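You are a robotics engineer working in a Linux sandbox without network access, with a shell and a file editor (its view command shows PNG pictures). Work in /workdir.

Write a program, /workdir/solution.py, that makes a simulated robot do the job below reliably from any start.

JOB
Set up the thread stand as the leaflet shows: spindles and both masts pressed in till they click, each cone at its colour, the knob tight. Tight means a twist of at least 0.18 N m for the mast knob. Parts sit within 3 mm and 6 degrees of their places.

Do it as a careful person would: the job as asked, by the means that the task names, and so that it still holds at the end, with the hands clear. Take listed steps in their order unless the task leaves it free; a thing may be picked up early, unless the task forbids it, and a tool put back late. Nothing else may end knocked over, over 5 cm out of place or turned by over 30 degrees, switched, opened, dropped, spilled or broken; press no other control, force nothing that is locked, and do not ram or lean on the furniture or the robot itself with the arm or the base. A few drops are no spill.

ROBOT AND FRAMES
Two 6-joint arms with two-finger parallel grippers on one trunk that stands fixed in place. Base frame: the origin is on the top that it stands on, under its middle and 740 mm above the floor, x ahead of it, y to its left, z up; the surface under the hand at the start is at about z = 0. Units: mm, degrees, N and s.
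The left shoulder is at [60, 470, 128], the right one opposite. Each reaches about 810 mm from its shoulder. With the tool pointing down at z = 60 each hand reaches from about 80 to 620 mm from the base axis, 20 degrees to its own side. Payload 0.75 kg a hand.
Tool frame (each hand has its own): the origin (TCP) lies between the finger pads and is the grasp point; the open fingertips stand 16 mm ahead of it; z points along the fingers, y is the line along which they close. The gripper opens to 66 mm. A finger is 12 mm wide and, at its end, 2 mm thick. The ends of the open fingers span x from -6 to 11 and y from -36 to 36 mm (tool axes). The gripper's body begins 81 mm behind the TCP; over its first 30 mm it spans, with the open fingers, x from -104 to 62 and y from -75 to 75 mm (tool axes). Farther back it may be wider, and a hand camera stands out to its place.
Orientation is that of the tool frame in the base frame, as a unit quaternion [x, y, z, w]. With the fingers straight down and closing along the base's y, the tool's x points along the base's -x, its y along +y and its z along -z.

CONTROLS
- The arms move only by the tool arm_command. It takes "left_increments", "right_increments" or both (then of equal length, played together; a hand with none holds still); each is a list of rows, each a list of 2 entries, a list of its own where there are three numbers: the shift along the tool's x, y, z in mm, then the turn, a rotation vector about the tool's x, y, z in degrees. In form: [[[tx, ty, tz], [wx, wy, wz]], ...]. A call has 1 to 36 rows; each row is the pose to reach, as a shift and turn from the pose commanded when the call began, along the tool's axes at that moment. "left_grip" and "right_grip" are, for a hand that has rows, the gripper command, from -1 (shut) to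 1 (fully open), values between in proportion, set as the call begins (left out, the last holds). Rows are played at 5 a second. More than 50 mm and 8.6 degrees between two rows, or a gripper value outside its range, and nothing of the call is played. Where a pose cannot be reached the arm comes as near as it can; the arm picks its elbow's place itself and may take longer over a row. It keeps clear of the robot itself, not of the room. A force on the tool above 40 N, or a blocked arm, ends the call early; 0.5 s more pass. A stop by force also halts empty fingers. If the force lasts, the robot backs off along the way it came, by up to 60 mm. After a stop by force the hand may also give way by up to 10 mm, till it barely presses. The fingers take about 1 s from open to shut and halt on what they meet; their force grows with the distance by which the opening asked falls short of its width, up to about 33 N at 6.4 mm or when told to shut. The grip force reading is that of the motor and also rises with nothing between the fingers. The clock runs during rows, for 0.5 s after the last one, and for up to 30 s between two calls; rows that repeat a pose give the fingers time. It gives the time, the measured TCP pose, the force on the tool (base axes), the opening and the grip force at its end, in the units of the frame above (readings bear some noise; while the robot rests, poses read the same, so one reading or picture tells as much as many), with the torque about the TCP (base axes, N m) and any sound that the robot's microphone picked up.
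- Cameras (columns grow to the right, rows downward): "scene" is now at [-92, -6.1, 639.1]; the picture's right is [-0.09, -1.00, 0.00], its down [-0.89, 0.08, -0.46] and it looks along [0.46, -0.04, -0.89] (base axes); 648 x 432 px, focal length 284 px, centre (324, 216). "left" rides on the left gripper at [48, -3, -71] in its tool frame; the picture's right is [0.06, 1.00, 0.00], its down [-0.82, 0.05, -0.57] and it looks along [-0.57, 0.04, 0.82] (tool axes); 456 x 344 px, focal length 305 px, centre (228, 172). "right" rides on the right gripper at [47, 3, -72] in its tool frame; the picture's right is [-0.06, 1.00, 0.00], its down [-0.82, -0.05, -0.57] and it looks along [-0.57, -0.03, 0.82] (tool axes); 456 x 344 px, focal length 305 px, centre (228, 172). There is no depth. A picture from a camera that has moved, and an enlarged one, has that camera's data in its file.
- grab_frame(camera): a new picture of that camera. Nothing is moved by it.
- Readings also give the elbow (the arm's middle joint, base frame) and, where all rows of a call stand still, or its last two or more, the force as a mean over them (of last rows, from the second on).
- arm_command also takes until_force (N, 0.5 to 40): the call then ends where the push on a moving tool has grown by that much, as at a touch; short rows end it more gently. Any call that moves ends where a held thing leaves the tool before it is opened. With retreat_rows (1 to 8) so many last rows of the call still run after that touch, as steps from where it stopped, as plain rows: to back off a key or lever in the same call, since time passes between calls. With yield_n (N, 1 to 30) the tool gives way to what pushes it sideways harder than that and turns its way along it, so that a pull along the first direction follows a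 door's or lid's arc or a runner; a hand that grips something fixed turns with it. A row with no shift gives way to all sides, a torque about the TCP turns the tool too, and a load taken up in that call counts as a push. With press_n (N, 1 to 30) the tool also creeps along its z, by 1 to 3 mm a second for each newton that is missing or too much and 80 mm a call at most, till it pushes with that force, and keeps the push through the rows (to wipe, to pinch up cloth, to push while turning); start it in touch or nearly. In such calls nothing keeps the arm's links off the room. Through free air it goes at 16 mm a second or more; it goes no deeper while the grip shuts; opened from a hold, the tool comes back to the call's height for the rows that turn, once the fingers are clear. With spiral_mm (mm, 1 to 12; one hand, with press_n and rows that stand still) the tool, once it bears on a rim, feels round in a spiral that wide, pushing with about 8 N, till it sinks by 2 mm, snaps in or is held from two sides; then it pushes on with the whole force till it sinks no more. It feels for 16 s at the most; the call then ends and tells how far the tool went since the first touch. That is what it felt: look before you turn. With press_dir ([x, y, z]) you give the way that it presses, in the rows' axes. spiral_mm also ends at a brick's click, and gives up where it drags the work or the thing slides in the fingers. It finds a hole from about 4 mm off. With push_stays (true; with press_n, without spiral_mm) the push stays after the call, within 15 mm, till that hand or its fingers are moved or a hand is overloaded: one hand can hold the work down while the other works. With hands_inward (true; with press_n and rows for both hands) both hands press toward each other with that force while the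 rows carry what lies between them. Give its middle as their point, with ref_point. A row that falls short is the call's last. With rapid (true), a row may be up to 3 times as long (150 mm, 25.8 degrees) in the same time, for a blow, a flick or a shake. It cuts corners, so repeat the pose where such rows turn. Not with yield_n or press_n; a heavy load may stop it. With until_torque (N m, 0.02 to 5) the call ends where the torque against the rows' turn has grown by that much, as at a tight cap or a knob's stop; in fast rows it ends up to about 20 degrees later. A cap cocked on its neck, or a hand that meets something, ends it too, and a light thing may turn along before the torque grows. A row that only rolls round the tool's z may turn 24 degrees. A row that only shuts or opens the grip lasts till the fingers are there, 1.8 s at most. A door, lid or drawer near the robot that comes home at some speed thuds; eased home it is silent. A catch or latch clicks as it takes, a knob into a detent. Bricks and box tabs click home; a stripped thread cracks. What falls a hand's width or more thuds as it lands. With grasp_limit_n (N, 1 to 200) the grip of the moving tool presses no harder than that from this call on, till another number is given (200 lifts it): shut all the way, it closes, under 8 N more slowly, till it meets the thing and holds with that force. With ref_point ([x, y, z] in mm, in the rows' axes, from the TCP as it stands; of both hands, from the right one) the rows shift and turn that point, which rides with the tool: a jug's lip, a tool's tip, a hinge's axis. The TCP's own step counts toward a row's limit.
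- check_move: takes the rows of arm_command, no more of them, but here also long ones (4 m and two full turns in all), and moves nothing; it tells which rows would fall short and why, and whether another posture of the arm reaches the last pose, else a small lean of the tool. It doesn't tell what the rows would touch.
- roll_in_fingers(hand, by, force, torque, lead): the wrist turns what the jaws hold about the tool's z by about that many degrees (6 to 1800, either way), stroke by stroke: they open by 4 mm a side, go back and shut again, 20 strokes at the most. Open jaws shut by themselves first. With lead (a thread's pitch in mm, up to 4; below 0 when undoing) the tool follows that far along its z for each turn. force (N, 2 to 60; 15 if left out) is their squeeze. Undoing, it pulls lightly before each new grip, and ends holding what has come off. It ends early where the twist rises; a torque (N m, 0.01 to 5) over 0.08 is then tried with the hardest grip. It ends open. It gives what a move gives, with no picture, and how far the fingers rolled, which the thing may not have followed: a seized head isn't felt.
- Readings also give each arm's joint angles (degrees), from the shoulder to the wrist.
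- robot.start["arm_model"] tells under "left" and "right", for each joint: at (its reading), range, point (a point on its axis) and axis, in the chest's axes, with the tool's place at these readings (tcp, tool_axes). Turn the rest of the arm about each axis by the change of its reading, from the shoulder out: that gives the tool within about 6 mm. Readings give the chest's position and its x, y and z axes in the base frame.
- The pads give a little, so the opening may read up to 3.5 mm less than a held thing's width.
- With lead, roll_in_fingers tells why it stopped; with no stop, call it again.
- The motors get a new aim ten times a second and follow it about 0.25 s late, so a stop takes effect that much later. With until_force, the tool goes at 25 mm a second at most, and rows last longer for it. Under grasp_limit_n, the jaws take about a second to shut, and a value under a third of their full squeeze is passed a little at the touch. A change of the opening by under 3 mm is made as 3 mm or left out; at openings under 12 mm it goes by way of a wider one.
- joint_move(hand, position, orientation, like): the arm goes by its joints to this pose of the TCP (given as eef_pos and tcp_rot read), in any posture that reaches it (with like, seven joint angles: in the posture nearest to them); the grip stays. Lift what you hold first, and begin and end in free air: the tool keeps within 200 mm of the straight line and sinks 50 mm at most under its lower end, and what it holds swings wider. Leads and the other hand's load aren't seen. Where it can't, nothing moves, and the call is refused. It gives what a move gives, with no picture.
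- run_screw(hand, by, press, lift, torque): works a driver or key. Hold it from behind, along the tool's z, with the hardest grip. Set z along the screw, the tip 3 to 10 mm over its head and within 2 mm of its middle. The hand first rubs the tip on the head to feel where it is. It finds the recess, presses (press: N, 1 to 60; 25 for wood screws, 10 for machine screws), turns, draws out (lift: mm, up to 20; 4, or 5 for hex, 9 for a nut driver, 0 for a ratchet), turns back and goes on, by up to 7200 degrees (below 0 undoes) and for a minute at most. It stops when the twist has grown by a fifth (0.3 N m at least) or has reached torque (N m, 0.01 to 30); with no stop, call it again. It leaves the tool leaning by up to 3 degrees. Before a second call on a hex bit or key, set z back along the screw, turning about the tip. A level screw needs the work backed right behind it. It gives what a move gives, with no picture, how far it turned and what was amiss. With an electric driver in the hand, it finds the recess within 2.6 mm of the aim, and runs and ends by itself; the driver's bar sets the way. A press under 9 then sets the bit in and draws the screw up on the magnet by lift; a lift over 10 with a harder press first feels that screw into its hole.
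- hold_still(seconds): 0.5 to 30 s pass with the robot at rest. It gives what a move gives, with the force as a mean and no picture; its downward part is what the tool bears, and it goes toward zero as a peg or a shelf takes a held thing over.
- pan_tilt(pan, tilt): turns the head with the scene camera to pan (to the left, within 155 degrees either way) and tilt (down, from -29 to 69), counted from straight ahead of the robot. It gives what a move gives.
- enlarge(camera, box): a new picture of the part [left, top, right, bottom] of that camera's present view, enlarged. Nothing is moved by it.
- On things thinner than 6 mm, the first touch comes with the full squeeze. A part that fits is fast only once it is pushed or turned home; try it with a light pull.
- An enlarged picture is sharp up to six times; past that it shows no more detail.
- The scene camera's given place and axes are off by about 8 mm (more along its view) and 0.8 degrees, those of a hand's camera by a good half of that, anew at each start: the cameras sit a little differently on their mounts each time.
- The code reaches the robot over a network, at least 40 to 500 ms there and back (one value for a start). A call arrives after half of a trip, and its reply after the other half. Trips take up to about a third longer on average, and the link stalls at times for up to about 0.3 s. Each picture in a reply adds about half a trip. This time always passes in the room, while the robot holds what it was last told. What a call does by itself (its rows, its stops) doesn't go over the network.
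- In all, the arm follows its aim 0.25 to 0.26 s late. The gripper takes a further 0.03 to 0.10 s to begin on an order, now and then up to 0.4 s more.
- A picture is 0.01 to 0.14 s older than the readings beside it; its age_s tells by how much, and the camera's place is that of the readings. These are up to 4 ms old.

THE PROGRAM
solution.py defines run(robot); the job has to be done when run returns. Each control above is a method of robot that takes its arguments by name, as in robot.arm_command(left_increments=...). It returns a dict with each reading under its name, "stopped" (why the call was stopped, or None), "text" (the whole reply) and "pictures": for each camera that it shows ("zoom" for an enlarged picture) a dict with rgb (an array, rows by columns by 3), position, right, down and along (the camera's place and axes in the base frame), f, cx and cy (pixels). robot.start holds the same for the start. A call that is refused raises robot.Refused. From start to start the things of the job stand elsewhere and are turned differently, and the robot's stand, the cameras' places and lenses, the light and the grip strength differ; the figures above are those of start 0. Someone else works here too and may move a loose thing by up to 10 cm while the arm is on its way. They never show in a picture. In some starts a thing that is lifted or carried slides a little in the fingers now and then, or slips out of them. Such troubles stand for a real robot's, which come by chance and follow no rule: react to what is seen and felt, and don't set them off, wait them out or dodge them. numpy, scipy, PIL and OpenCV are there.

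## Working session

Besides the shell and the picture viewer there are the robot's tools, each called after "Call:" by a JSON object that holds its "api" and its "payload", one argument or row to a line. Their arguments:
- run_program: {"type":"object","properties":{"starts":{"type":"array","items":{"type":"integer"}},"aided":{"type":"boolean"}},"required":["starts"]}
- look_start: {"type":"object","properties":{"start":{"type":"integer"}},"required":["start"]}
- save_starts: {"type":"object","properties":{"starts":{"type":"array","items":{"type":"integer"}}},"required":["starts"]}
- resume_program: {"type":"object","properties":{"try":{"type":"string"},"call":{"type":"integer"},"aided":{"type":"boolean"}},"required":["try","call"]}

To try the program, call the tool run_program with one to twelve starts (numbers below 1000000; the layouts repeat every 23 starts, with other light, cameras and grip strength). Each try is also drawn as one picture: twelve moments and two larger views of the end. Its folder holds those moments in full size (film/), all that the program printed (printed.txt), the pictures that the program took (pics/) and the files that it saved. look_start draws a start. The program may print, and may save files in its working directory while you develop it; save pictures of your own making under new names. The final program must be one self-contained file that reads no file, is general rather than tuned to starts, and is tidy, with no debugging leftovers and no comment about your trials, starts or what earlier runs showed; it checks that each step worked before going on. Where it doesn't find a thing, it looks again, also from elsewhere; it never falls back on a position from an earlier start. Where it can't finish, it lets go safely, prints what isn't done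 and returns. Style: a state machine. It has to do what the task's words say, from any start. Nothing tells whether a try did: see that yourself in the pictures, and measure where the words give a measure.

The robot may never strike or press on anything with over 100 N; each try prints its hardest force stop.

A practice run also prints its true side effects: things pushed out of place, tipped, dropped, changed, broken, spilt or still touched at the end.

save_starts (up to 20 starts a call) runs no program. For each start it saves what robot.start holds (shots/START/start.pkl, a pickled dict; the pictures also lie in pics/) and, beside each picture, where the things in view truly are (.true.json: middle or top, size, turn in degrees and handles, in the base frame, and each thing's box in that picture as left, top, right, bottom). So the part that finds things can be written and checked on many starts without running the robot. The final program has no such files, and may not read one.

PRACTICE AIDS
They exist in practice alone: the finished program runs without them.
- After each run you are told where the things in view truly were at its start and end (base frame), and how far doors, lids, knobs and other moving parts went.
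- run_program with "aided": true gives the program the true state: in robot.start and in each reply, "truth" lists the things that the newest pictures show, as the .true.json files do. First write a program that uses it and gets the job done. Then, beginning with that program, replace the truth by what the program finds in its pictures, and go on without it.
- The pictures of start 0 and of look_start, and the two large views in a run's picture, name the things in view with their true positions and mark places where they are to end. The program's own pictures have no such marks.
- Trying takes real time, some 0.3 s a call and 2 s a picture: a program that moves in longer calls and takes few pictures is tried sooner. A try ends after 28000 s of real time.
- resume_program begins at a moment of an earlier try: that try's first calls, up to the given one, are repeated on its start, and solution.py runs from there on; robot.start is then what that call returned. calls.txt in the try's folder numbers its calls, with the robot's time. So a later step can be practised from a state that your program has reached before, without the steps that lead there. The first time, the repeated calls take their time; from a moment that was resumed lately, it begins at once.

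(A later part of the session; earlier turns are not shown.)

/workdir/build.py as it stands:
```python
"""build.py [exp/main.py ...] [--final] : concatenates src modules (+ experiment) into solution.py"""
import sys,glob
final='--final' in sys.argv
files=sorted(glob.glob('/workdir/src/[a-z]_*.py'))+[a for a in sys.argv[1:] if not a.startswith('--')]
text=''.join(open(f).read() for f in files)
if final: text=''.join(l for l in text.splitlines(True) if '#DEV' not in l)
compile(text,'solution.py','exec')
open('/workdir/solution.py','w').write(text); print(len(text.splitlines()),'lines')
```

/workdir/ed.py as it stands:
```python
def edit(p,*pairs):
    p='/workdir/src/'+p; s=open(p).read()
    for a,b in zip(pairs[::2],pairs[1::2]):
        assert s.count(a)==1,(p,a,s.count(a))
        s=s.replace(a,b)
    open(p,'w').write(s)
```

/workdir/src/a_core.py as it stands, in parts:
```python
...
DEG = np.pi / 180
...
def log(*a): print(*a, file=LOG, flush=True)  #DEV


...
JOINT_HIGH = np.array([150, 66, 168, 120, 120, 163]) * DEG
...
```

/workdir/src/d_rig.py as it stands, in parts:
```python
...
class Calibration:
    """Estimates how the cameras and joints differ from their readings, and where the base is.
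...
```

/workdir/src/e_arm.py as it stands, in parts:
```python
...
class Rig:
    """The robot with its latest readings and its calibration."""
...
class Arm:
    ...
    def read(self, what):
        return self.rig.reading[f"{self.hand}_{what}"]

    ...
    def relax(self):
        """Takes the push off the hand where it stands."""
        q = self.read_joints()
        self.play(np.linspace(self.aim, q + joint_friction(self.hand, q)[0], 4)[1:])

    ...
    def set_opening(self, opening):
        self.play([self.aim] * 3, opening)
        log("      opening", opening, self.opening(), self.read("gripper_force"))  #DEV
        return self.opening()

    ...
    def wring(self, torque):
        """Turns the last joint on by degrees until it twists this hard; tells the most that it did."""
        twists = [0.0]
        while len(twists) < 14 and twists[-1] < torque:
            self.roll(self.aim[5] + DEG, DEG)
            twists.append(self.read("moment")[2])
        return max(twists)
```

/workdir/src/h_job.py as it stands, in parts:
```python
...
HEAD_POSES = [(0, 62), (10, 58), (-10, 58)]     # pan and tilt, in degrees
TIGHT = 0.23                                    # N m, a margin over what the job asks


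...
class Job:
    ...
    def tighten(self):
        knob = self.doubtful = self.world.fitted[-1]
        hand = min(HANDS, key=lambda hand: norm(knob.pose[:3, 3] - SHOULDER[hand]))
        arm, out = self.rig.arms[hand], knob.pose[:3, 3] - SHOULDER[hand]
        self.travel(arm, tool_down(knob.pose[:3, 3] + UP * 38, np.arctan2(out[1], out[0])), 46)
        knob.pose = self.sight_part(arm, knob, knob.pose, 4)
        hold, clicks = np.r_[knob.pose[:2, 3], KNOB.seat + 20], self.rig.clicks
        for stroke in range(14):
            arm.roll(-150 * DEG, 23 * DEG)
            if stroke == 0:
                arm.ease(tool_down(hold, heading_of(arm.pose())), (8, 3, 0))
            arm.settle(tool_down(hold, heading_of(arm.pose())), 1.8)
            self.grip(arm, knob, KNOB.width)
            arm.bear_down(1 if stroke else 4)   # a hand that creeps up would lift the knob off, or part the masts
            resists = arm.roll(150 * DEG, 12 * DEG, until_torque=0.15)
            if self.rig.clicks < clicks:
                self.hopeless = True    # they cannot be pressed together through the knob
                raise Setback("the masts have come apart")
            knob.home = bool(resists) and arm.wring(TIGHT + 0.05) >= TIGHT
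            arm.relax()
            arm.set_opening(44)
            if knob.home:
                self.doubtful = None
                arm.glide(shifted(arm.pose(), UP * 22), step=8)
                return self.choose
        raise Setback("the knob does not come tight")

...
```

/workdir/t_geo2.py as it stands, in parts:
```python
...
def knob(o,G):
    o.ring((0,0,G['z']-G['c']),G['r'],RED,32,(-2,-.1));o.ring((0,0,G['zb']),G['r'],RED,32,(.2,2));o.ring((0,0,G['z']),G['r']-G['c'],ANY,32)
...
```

```bash
cd /workdir && cat > solution.py <<'E'
def run(robot):
    s = robot.start
    print({k: s[k] for k in s if k.startswith("right_")})
E
```

```text
(no output)
```

Call:
{"api": "resume_program", "payload": {
  "try": "065_start192",
  "call": 600
}}

```text
start 192: the program ran to its end; ended at 1125 s after 0 calls; force stops 0; side effects: none; picture: runs/066_start192/film.png
truly, at the start (base frame, mm): thread stand base middle [334.0, 42.0, 20.0], turned -92.0 degrees; cone holder middle [214.0, -410.0, 16.0], turned 47.0 degrees; overlock cone middle [432.0, 299.0, 48.0], turned -99.0 degrees; cone holder middle [554.0, -193.0, 16.0], turned -17.0 degrees; overlock cone middle [248.0, 281.0, 48.0], turned 104.0 degrees; cone holder middle [465.0, -7.0, 16.0], turned 113.0 degrees; overlock cone middle [379.0, 465.0, 48.0], turned 37.0 degrees; cone holder middle [163.0, -306.0, 16.0], turned -17.0 degrees; overlock cone middle [233.0, 486.0, 48.0], turned 21.0 degrees; thread guide bar middle [194.0, 29.0, 7.0], turned 107.0 degrees; spindle middle [401.0, -258.0, 59.0], turned -89.0 degrees; spindle middle [402.0, -296.0, 59.0], turned -89.0 degrees; spindle middle [403.0, -334.0, 59.0], turned -89.0 degrees; spindle middle [403.0, -372.0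, 59.0], turned -89.0 degrees; lower mast middle [404.0, -412.0, 83.0], turned -89.0 degrees; mast extension middle [335.0, -352.0, 58.0], turned -71.0 degrees
truly, at the end (base frame, mm): thread stand base middle [232.0, -70.0, 20.0], turned -58.0 degrees; overlock cone middle [158.0, 56.0, 75.0], turned -158.0 degrees; overlock cone middle [204.0, -19.0, 75.0], turned 76.0 degrees; cone holder middle [158.0, 54.0, 39.0], turned 115.0 degrees; overlock cone middle [268.0, -121.0, 75.0], turned -6.0 degrees; overlock cone middle [313.0, -191.0, 75.0], turned -86.0 degrees; thread guide bar middle [235.0, -68.0, 248.0], turned 126.0 degrees; spindle middle [203.0, -17.0, 56.0], turned -43.0 degrees; lower mast middle [235.0, -68.0, 90.0], turned -58.0 degrees; mast extension middle [235.0, -68.0, 209.0], turned -59.0 degrees; mast knob middle [235.0, -68.0, 264.0], turned -152.0 degrees; leaflet middle [616.0, 362.0, 133.0], turned -94.0 degrees; spindle block middle [401.0, -337.0, 13.0], turned -89.0 degrees
{'right_eef_pos': [239.5, -67.6, 274.9], 'right_tcp_rot': [0.975, -0.222, 0.012, 0.005], 'right_wrist_force': [1.0, 5.1, 2.7], 'right_mean force': [2.02, 4.62, 2.59], 'right_moment': [-0.08, 0.02, -0.03], 'right_gripper_width': 43.8, 'right_gripper_force': 0.1, 'right_joint angles': [66.7, 18.8, 0.0, 55.5, -1.6, 106.1, -88.1], 'right_elbow': [121.2, -330.0, 392.9]}
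```

```bash
cd /workdir && cat > solution.py <<'E'
def run(robot):
    still = [[[0, 0, 0], [0, 0, 0]]]
    r = robot.arm_command(right_increments=still * 4, right_grip=-1)
    print("grip", r["right_gripper_width"], r["right_moment"][2], r["right_joint angles"][6])
    for i in range(12):
        r = robot.arm_command(right_increments=[[[0, 0, 0], [0, 0, 0.5]]] * 3)
        print(i, r["right_moment"][2], r["right_joint angles"][6], r.get("heard"), end=" | ")
        if r["right_moment"][2] > 0.22:
            break
E
```

```text
(no output)
```

Call:
{"api": "resume_program", "payload": {
  "try": "065_start192",
  "call": 600
}}

```text
start 192: the program ran to its end; ended at 1130 s after 4 calls; force stops 0; side effects: mast knob is still touched; picture: runs/067_start192/film.png
truly, at the start (base frame, mm): thread stand base middle [334.0, 42.0, 20.0], turned -92.0 degrees; cone holder middle [214.0, -410.0, 16.0], turned 47.0 degrees; overlock cone middle [432.0, 299.0, 48.0], turned -99.0 degrees; cone holder middle [554.0, -193.0, 16.0], turned -17.0 degrees; overlock cone middle [248.0, 281.0, 48.0], turned 104.0 degrees; cone holder middle [465.0, -7.0, 16.0], turned 113.0 degrees; overlock cone middle [379.0, 465.0, 48.0], turned 37.0 degrees; cone holder middle [163.0, -306.0, 16.0], turned -17.0 degrees; overlock cone middle [233.0, 486.0, 48.0], turned 21.0 degrees; thread guide bar middle [194.0, 29.0, 7.0], turned 107.0 degrees; spindle middle [401.0, -258.0, 59.0], turned -89.0 degrees; spindle middle [402.0, -296.0, 59.0], turned -89.0 degrees; spindle middle [403.0, -334.0, 59.0], turned -89.0 degrees; spindle middle [403.0, -372.0, 59.0], turned -89.0 degrees; lower mast middle [404.0, -412.0, 83.0], turned -89.0 degrees; mast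 extension middle [335.0, -352.0, 58.0], turned -71.0 degrees
truly, at the end (base frame, mm): thread stand base middle [232.0, -70.0, 20.0], turned -58.0 degrees; overlock cone middle [158.0, 56.0, 75.0], turned -158.0 degrees; overlock cone middle [204.0, -18.0, 75.0], turned 76.0 degrees; cone holder middle [158.0, 54.0, 39.0], turned 115.0 degrees; overlock cone middle [268.0, -121.0, 75.0], turned -6.0 degrees; overlock cone middle [313.0, -191.0, 75.0], turned -86.0 degrees; thread guide bar middle [235.0, -68.0, 248.0], turned 125.0 degrees; spindle middle [203.0, -17.0, 56.0], turned -43.0 degrees; lower mast middle [235.0, -68.0, 90.0], turned -58.0 degrees; mast extension middle [235.0, -68.0, 209.0], turned -59.0 degrees; mast knob middle [235.0, -68.0, 264.0], turned -153.0 degrees; leaflet middle [616.0, 362.0, 133.0], turned -94.0 degrees; spindle block middle [401.0, -337.0, 13.0], turned -89.0 degrees
grip 28.5 -0.01 -88.5
0 0.09 -88.4 None | 1 0.19 -88.4 None | 2 0.24 -88.0 None |
```

```bash
cd /workdir && cat > solution.py <<'E'
from scipy.spatial.transform import Rotation
import numpy as np
def run(robot):
    still = [[[0, 0, 0], [0, 0, 0]]]
    r = robot.arm_command(right_increments=still * 4, right_grip=-1)
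    R0 = Rotation.from_quat(r["right_tcp_rot"])
    out = []
    def step(a):
        r = robot.arm_command(right_increments=[[[0, 0, 0], [0, 0, a]]] * 3)
        out.append("%.2f@%.1f" % (r["right_moment"][2], r["right_joint angles"][6]) + (str(r.get("heard")) if r.get("heard") else ""))
        return r["right_moment"][2]
    for i in range(24):
        if step(0.4) > 0.45:
            break
    out.append("BACK")
    for i in range(12):
        if step(-0.4) < 0.0:
            break
    out.append("AGAIN")
    for i in range(10):
        if step(0.4) > 0.42:
            break
    print(" ".join(out))
E
```

```text
(no output)
```

Call:
{"api": "resume_program", "payload": {
  "try": "065_start192",
  "call": 600
}}

```text
start 192: the program ran to its end; ended at 1170 s after 37 calls; force stops 0; side effects: mast knob is still touched; picture: runs/068_start192/film.png
truly, at the start (base frame, mm): thread stand base middle [334.0, 42.0, 20.0], turned -92.0 degrees; cone holder middle [214.0, -410.0, 16.0], turned 47.0 degrees; overlock cone middle [432.0, 299.0, 48.0], turned -99.0 degrees; cone holder middle [554.0, -193.0, 16.0], turned -17.0 degrees; overlock cone middle [248.0, 281.0, 48.0], turned 104.0 degrees; cone holder middle [465.0, -7.0, 16.0], turned 113.0 degrees; overlock cone middle [379.0, 465.0, 48.0], turned 37.0 degrees; cone holder middle [163.0, -306.0, 16.0], turned -17.0 degrees; overlock cone middle [233.0, 486.0, 48.0], turned 21.0 degrees; thread guide bar middle [194.0, 29.0, 7.0], turned 107.0 degrees; spindle middle [401.0, -258.0, 59.0], turned -89.0 degrees; spindle middle [402.0, -296.0, 59.0], turned -89.0 degrees; spindle middle [403.0, -334.0, 59.0], turned -89.0 degrees; spindle middle [403.0, -372.0, 59.0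], turned -89.0 degrees; lower mast middle [404.0, -412.0, 83.0], turned -89.0 degrees; mast extension middle [335.0, -352.0, 58.0], turned -71.0 degrees
truly, at the end (base frame, mm): thread stand base middle [232.0, -70.0, 20.0], turned -58.0 degrees; overlock cone middle [158.0, 56.0, 75.0], turned -158.0 degrees; overlock cone middle [204.0, -18.0, 75.0], turned 76.0 degrees; overlock cone middle [268.0, -121.0, 75.0], turned -6.0 degrees; overlock cone middle [313.0, -191.0, 75.0], turned -86.0 degrees; thread guide bar middle [235.0, -68.0, 248.0], turned 125.0 degrees; lower mast middle [235.0, -68.0, 90.0], turned -58.0 degrees; mast extension middle [235.0, -68.0, 209.0], turned -59.0 degrees; mast knob middle [235.0, -68.0, 264.0], turned -161.0 degrees; leaflet middle [616.0, 362.0, 133.0], turned -94.0 degrees; spindle block middle [401.0, -337.0, 13.0], turned -89.0 degrees
0.10@-88.4 0.07@-88.4 0.20@-88.4 0.26@-87.9 0.26@-87.7 0.27@-87.2 0.29@-86.8 0.28@-86.6 0.25@-86.3 0.31@-86.1 0.33@-85.5 0.32@-85.3 0.27@-84.7 0.34@-84.1 0.29@-84.0 0.35@-83.5 0.36@-83.1 0.32@-83.0 0.40@-82.5 0.36@-82.2 0.36@-81.7 0.41@-81.3 0.38@-81.1 0.37@-80.6 BACK 0.37@-80.5 0.24@-80.5 0.10@-80.5 0.06@-80.5 -0.03@-80.5 AGAIN -0.03@-80.6 0.08@-80.6 0.17@-80.5 0.16@-80.4 0.34@-80.3 0.39@-80.1 0.44@-79.8
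```

```bash
cd /workdir && cp final_065.py solution.py && cat src/i_dev.py && grep -n "DEV" src/e_arm.py && grep -h -i "wring" runs/064_*/log.txt runs/056_*/log.txt | head -30; ls runs/064_start176
```

```text
import os, pickle  #DEV
TRACE = []  #DEV
KINDS = {k.name: k for k in ORDER + (BASE, RACK)}  #DEV
class _P(pickle.Pickler):  #DEV
    def persistent_id(self, o): return ("kind", o.name) if isinstance(o, Kind) else ("obj", type(o).__name__, o.__dict__, id(o)) if type(o).__name__ in ("Thing", "World", "Carry", "Pull", "Calibration") else None  #DEV
class _U(pickle.Unpickler):  #DEV
    memo_ = None  #DEV
    def persistent_load(self, p):  #DEV
        if p[0] == "kind": return KINDS[p[1]]  #DEV
        self.memo_ = self.memo_ or {}  #DEV
        if p[3] not in self.memo_: o = object.__new__(globals()[p[1]]); o.__dict__.update(p[2]); self.memo_[p[3]] = o  #DEV
        return self.memo_[p[3]]  #DEV
def dump(job, state):  #DEV
    n = getattr(job.rig, "calls", 0); log("== #%d %s t=%.0f" % (n, state.__name__, job.rig.reading["time"]))  #DEV
    if state.__name__ in ("choose", "make_room", "calibrate"): return  #DEV
    os.makedirs("st", exist_ok=True); pickle.dump(TRACE, open("trace.pkl", "wb"))  #DEV
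    d = {k: v for k, v in job.__dict__.items() if k not in ("rig", "overview", "complete", "head_poses")}  #DEV
    with open("st/%04d.pkl" % n, "wb") as f: _P(f).dump((state.__name__, d, job.rig.calibration, {h: a.aim for h, a in job.rig.arms.items()}, n))  #DEV
def resume(robot):  #DEV
    if not os.path.exists("/workdir/resume.pkl") or robot.start["time"] == 0: return False  #DEV
    Calibration.__init__ = lambda *a: None; job = Job(robot)  #DEV
    name, d, job.rig.calibration, aims, job.rig.calls = _U(open("/workdir/resume.pkl", "rb")).load()  #DEV
    job.__dict__.update(d)  #DEV
    for h in HANDS: job.rig.arms[h].aim = aims[h]  #DEV
    job.run(getattr(job, name)); return True  #DEV
def note(tag, view, shape, guess, fit):  #DEV
    d = twist(inv(guess) @ fit.pose) / np.r_[1, 1, 1, DEG, DEG, DEG]  #DEV
    log("   #%d %s q=%.2f n=%d" % (view.number, tag, fit.quality, fit.count), "d", d.round(1), "at", fit.pose[:3, 3].round(1))  #DEV
    if LOG is None: return  #DEV
    os.makedirs("dbg", exist_ok=True); img = view.rgb.copy()  #DEV
    img[view.cover > 0] //= np.array([1, 1, 2], "u1")  #DEV
    for T, col in ((guess, (0, 255, 255)), (fit.pose, (255, 0, 0))):  #DEV
        for p in outline_in(view, shape, T)[1]: cv2.circle(img, (int((p[0] - .5) * 16), int((p[1] - .5) * 16)), 13, col, -1, cv2.LINE_AA, 4)  #DEV
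    cv2.putText(img, "%d %s %.2f" % (view.number, tag, fit.quality), (4, 16), 0, .55, (255, 255, 0), 1)  #DEV
    cv2.imwrite("dbg/%04d_%s.jpg" % (view.number, tag), img[..., ::-1])  #DEV
    np.savez_compressed("dbg/%04d_%s.npz" % (view.number, tag), pose=view.pose, cover=view.cover, guess=guess, fit=fit.pose, rgb=view.rgb, f=view.f, centre=view.centre)  #DEV
22:        self.calls = getattr(self, "calls", 0) + 1  #DEV
23:        more = [l for l in reply["text"].split("\n") if not l.startswith(("left_", "right_", "chest", "head", "time", "left joints", "right joints", "stops so far"))]  #DEV
24:        if more and control not in ("grab_frame", "enlarge"): log("      #%d" % self.calls, control, more)  #DEV
30:        view.number = self.calls  #DEV
124:        TRACE.append((self.hand, self.aim, np.array(aims), self.read_joints(), self.read("wrist_force") + self.read("moment"), stopped, self.opening(), self.rig.calls))  #DEV
148:        if step < 15: log("      glide", self.pose()[:3, 3] - route[-1][:3, 3], (rotvec(self.pose() @ inv(route[-1])) / DEG).round(1), "z %.1f" % route[-1][2, 3], self.read("wrist_force"))  #DEV
192:        log("      bear", self.pose()[:3, 3], self.read("wrist_force"))  #DEV
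196:        log("      opening", opening, self.opening(), self.read("gripper_force"))  #DEV
207:            log("      press", force, self.pose()[:3, 3] - start[:3, 3], "F", self.read("wrist_force"))  #DEV
224:            log("      haul", self.pose()[:3, 3] - poses[i:i + 3][-1][:3, 3], lean / DEG, self.read("wrist_force"), self.opening())  #DEV
232:        log("      roll", (self.read_joints()[5] / DEG).round(1), "lag %.1f" % ((self.aim[5] - self.read_joints()[5]) / DEG), self.pose()[:3, 3], "F", self.read("wrist_force"), "M", self.read("moment"), self.opening())  #DEV
calls.txt
dbg
film
film.png
log.txt
pics
printed.txt
solution.py
st
trace.pkl
```

```bash
cd /workdir && python3 - <<'E'
import glob,re,numpy as np
free_f=[];free_b=[];lagf=[];lagb=[];ends=[]
for f in sorted(glob.glob('runs/0[456]*/log.txt')):
    t=open(f).read()
    if 'tighten' not in t: continue
    t=t[t.rfind('tighten t='):]
    rows=[]
    for m in re.finditer(r'roll (\S+) lag (\S+) .*?M \[([^\]]*)\] (\S+)',t):
        rows.append((float(m[1]),float(m[2]),float(m[3].replace(',',' ').split()[2]),float(m[4])))
    if len(rows)<5: continue
    for q,lag,M,op in rows:
        if q<-140 and op>40: free_b.append(M); lagb.append(lag)
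        if q>145 and op<32: free_f.append(M); lagf.append(lag)
    k=max(i for i,r in enumerate(rows) if r[3]>40) if any(r[3]>40 for r in rows) else None
    if k is None: continue
    tail=rows[k+1:]
    if f.split('/')[1][:3] in('053','056','064'):
        print(f.split('/')[1],' '.join('%.1f/%.1f/%.2f'%r[:3] for r in tail), 'crack' if 'crack' in t else '')
    if 'crack' in t: print('CRACK',f)
print('free back',np.mean(free_b),np.std(free_b),np.mean(lagb),np.std(lagb),len(free_b))
print('free fwd ',np.mean(free_f),np.std(free_f),np.mean(lagf),np.std(lagf),len(free_f))
E
grep -l -i crack runs/*/log.txt runs/*/printed.txt 2>/dev/null | head
```

```text
053_start152 -64.7/0.0/-0.47 -65.1/1.4/-0.21 -65.0/2.3/0.00 -64.8/3.1/0.25 -64.2/3.5/0.34 
053_start153 -65.1/0.0/-0.30 -65.2/1.1/-0.12 -65.1/2.0/0.09 -64.8/2.7/0.32 
053_start154 -64.2/0.0/-0.38 -64.9/1.7/-0.16 -64.8/2.6/0.06 -64.7/3.5/0.35 
053_start155 -66.1/0.0/-0.34 -66.4/1.3/-0.18 -66.3/2.2/0.07 -66.2/3.1/0.23 -65.7/3.6/0.37 
053_start156 -76.8/0.0/-0.27 -77.0/1.2/-0.14 -76.9/2.1/0.06 -76.6/2.8/0.31 
053_start157 -64.9/0.0/-0.29 -65.1/1.2/-0.12 -65.0/2.1/0.08 -64.7/2.8/0.33 
053_start158 -59.1/0.0/-0.31 -59.3/1.2/-0.17 -59.2/2.1/0.09 -59.0/2.9/0.29 
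053_start159 -84.4/0.0/-0.29 -84.9/1.5/-0.14 -84.8/2.4/0.06 -84.5/3.1/0.31 
053_start160 -80.8/0.0/-0.42 -81.0/1.2/-0.17 -81.0/2.2/-0.06 -80.8/3.0/0.22 -80.5/3.7/0.37 
053_start161 -81.3/0.0/-0.37 -81.6/1.3/-0.23 -81.5/2.2/0.01 -81.3/3.0/0.21 -81.0/3.7/0.38 
053_start162 -64.7/0.0/-0.22 -65.0/1.3/-0.13 -64.8/2.1/0.12 -64.2/2.5/0.26 -63.1/2.4/0.26 -62.4/2.7/0.30 
053_start163 -79.1/0.0/-0.33 -79.3/1.2/-0.17 -79.2/2.1/0.05 -79.1/3.0/0.36 
056_start164 -94.4/0.0/-0.36 -94.7/1.3/-0.18 -94.7/2.3/-0.06 -94.5/3.1/0.24 -94.3/3.9/0.42 
056_start165 -53.2/0.0/-0.34 -53.3/1.1/-0.15 -52.9/1.7/0.01 -51.9/1.7/-0.06 -51.0/1.8/0.02 -49.9/1.7/0.04 -49.0/1.8/0.00 -48.0/1.8/0.00 -47.2/2.0/0.02 -47.0/2.8/0.35 
056_start166 -59.4/0.0/-0.30 -59.7/1.3/-0.11 -59.6/2.2/0.10 -59.4/3.0/0.31 
056_start167 -81.1/0.0/-0.44 -81.6/1.5/-0.17 -81.5/2.4/0.00 -81.4/3.3/0.25 -81.1/4.0/0.43 
056_start168 -76.8/0.0/-0.26 -77.0/1.2/-0.14 -77.0/2.2/0.07 -76.7/2.9/0.25 -75.6/2.8/0.31 
056_start169 -63.0/0.0/-0.22 -63.3/1.3/-0.10 -63.2/2.2/0.09 -62.7/2.7/0.27 -61.8/2.8/0.20 -60.8/2.8/0.31 
056_start170 -63.2/0.0/-0.28 -63.3/1.1/-0.07 -63.2/2.0/0.09 -62.9/2.7/0.31 
056_start171 -81.8/0.0/-0.32 -82.3/1.5/-0.04 -82.1/2.3/0.23 -81.9/3.1/0.28 
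056_start172 -68.1/0.0/-0.32 -68.5/1.4/-0.15 -68.5/2.4/0.07 -68.3/3.2/0.28 
056_start174 -57.2/0.0/-0.42 -57.7/1.5/-0.21 -57.6/2.4/-0.01 -57.4/3.2/0.23 -57.2/4.0/0.42 
056_start175 -93.7/0.0/-0.42 -94.3/1.6/-0.19 -94.1/2.4/0.08 -94.0/3.3/0.18 -93.0/3.3/0.32 
064_start176 -63.8/0.0/-0.27 -64.1/1.3/-0.12 -64.0/2.2/0.10 -63.7/2.9/0.28 
064_start177 -66.4/0.0/-0.20 -66.7/1.3/-0.01 -66.4/2.0/0.22 -65.7/2.3/0.25 -64.6/2.2/0.21 -63.5/2.1/0.25 -62.8/2.4/0.27 -61.9/2.5/0.23 -61.1/2.7/0.30 
064_start178 -68.2/0.0/-0.37 -68.4/1.2/-0.13 -68.3/2.1/0.10 -68.2/3.0/0.18 -67.8/3.6/0.38 
064_start179 -75.6/0.0/-0.26 -75.8/1.2/-0.14 -75.7/2.1/0.07 -75.4/2.8/0.28 
064_start180 -64.0/0.0/-0.24 -64.5/1.5/-0.12 -64.4/2.4/0.10 -63.8/2.8/0.24 -62.8/2.8/0.32 
064_start181 -79.0/0.0/-0.35 -79.2/1.2/-0.12 -79.0/2.0/0.07 -79.0/3.0/0.22 -78.5/3.5/0.40 
064_start182 -82.3/0.0/-0.30 -82.6/1.3/-0.12 -82.5/2.2/0.05 -82.4/3.1/0.21 -81.7/3.4/0.31 
064_start183 -86.1/0.0/-0.26 -86.3/1.2/-0.11 -86.2/2.1/0.08 -85.9/2.8/0.28 
064_start184 -59.6/0.0/-0.46 -60.1/1.5/-0.21 -60.1/2.5/-0.01 -59.9/3.3/0.21 -59.5/3.9/0.39 
064_start185 -78.5/0.0/-0.27 -78.7/1.2/-0.05 -78.5/2.0/0.08 -78.0/2.5/0.23 -77.1/2.6/0.27 -76.1/2.6/0.27 -75.3/2.8/0.26 -74.3/2.8/0.31 
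064_start187 -69.1/0.0/-0.20 -69.3/1.2/-0.02 -69.1/2.0/0.22 -68.3/2.2/0.22 -67.3/2.2/0.26 -66.3/2.2/0.29 
free back 0.0007064364207221351 0.02182354321908527 -0.7188383045525902 0.24887167778224384 637
free fwd  0.035852782764811485 0.021367937195996594 0.507899461400359 0.23202040695953968 557
```

```bash
cd /workdir && python3 - <<'E'
from ed import edit
edit('e_arm.py', '''        """Turns the last joint on by degrees until it twists this hard; tells the most that it did."""
        twists = [0.0]
        while len(twists) < 14 and twists[-1] < torque:
            self.roll(self.aim[5] + DEG, DEG)
            twists.append(self.read("moment")[2])
        return max(twists)
''', '''        """Turns the last joint on in small steps until it twists this hard; tells how hard it does in the end."""
        twists, end = [], min(self.aim[5] + 18 * DEG, JOINT_HIGH[5] - 2 * DEG)
        for angle in np.arange(self.aim[5], end, 0.6 * DEG)[1:]:
            self.roll(angle, DEG)
            twists.append(self.read("moment")[2])
            if twists[-1] >= torque:
                return twists[-1]
        return np.mean(twists[-4:])
''')
edit('h_job.py', '''TIGHT = 0.23                                    # N m, a margin over what the job asks
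''', '''TIGHT = 0.23                                    # N m as read: what the job asks, and the wrist's friction
WRUNG = 0.33                                    # the knob is turned up to this, as the reading is noisy
''', '''            knob.home = bool(resists) and arm.wring(TIGHT + 0.05) >= TIGHT
''', '''            torque = arm.wring(WRUNG) if resists else 0.0
            knob.home = torque >= TIGHT
''', '''            if knob.home:
                self.doubtful = None
''', '''            if knob.home:
                print(f"The knob is tight, at a twist of {torque:.2f} N m.")
                self.doubtful = None
''')
E
cat > exp/wr.py <<'E'


def run(robot):
    Calibration.__init__ = lambda self, start: setattr(self, "x", np.zeros(30))
    rig = Rig(robot)
    arm = rig.arms["right"]
    arm.set_opening(0)
    roll, seen = arm.roll, []
    def spy(*a, **k):
        r = roll(*a, **k); seen.append("%.2f@%.1f" % (arm.read("moment")[2], arm.read("joint angles")[6])); return r
    arm.roll = spy
    print("wrung", arm.wring(WRUNG), " ".join(seen))
    arm.relax(); arm.set_opening(44); arm.set_opening(0); seen.clear()
    print("again", arm.wring(WRUNG), " ".join(seen))
    arm.relax(); arm.set_opening(44)
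E
python3 build.py exp/wr.py --final
```

```text
2696 lines
```

Call:
{"api": "resume_program", "payload": {
  "try": "065_start192",
  "call": 600
}}

```text
start 192: the program ran to its end; ended at 1143 s after 17 calls; force stops 0; side effects: none; picture: runs/069_start192/film.png
truly, at the start (base frame, mm): thread stand base middle [334.0, 42.0, 20.0], turned -92.0 degrees; cone holder middle [214.0, -410.0, 16.0], turned 47.0 degrees; overlock cone middle [432.0, 299.0, 48.0], turned -99.0 degrees; cone holder middle [554.0, -193.0, 16.0], turned -17.0 degrees; overlock cone middle [248.0, 281.0, 48.0], turned 104.0 degrees; cone holder middle [465.0, -7.0, 16.0], turned 113.0 degrees; overlock cone middle [379.0, 465.0, 48.0], turned 37.0 degrees; cone holder middle [163.0, -306.0, 16.0], turned -17.0 degrees; overlock cone middle [233.0, 486.0, 48.0], turned 21.0 degrees; thread guide bar middle [194.0, 29.0, 7.0], turned 107.0 degrees; spindle middle [401.0, -258.0, 59.0], turned -89.0 degrees; spindle middle [402.0, -296.0, 59.0], turned -89.0 degrees; spindle middle [403.0, -334.0, 59.0], turned -89.0 degrees; spindle middle [403.0, -372.0, 59.0], turned -89.0 degrees; lower mast middle [404.0, -412.0, 83.0], turned -89.0 degrees; mast extension middle [335.0, -352.0, 58.0], turned -71.0 degrees
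truly, at the end (base frame, mm): thread stand base middle [232.0, -70.0, 20.0], turned -58.0 degrees; overlock cone middle [158.0, 56.0, 75.0], turned -158.0 degrees; overlock cone middle [204.0, -19.0, 75.0], turned 76.0 degrees; cone holder middle [158.0, 54.0, 39.0], turned 115.0 degrees; overlock cone middle [268.0, -121.0, 75.0], turned -6.0 degrees; overlock cone middle [313.0, -191.0, 75.0], turned -86.0 degrees; thread guide bar middle [235.0, -68.0, 248.0], turned 125.0 degrees; spindle middle [203.0, -17.0, 56.0], turned -43.0 degrees; lower mast middle [235.0, -68.0, 90.0], turned -58.0 degrees; mast extension middle [235.0, -68.0, 209.0], turned -59.0 degrees; mast knob middle [235.0, -68.0, 264.0], turned -156.0 degrees; leaflet middle [616.0, 362.0, 133.0], turned -94.0 degrees; spindle block middle [401.0, -337.0, 13.0], turned -89.0 degrees
wrung 0.34 0.07@-88.4 0.20@-88.4 0.28@-88.1 0.27@-87.1 0.30@-86.8 0.25@-86.2 0.32@-85.4 0.34@-85.3
again 0.35 0.10@-85.4 0.24@-85.4 0.35@-85.2
```

```bash
cd /workdir && python3 build.py --final && python3 unused.py; awk 'length>120' solution.py | wc -l; grep -c -E "#DEV|pickle|TRACE|truth|\bopen\(" solution.py; diff final_065.py solution.py; python3 -c "import solution; print(solution.run)"; cp solution.py final_070.py
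```

```text
2681 lines
def __str__ 1125
undefined set()
0
0
1082,1085c1082,1085
<         """Turns the last joint on by degrees until it twists this hard; tells the most that it did."""
<         twists = [0.0]
<         while len(twists) < 14 and twists[-1] < torque:
<             self.roll(self.aim[5] + DEG, DEG)
---
>         """Turns the last joint on in small steps until it twists this hard; tells how hard it does in the end."""
>         twists, end = [], min(self.aim[5] + 18 * DEG, JOINT_HIGH[5] - 2 * DEG)
>         for angle in np.arange(self.aim[5], end, 0.6 * DEG)[1:]:
>             self.roll(angle, DEG)
1087c1087,1089
<         return max(twists)
---
>             if twists[-1] >= torque:
>                 return twists[-1]
>         return np.mean(twists[-4:])
2085c2087,2088
< TIGHT = 0.23                                    # N m, a margin over what the job asks
---
> TIGHT = 0.23                                    # N m as read: what the job asks, and the wrist's friction
> WRUNG = 0.33                                    # the knob is turned up to this, as the reading is noisy
2399c2402,2403
<             knob.home = bool(resists) and arm.wring(TIGHT + 0.05) >= TIGHT
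---
>             torque = arm.wring(WRUNG) if resists else 0.0
>             knob.home = torque >= TIGHT
2402a2407
>                 print(f"The knob is tight, at a twist of {torque:.2f} N m.")
<function run at 0x7f6eee84cae0>
```

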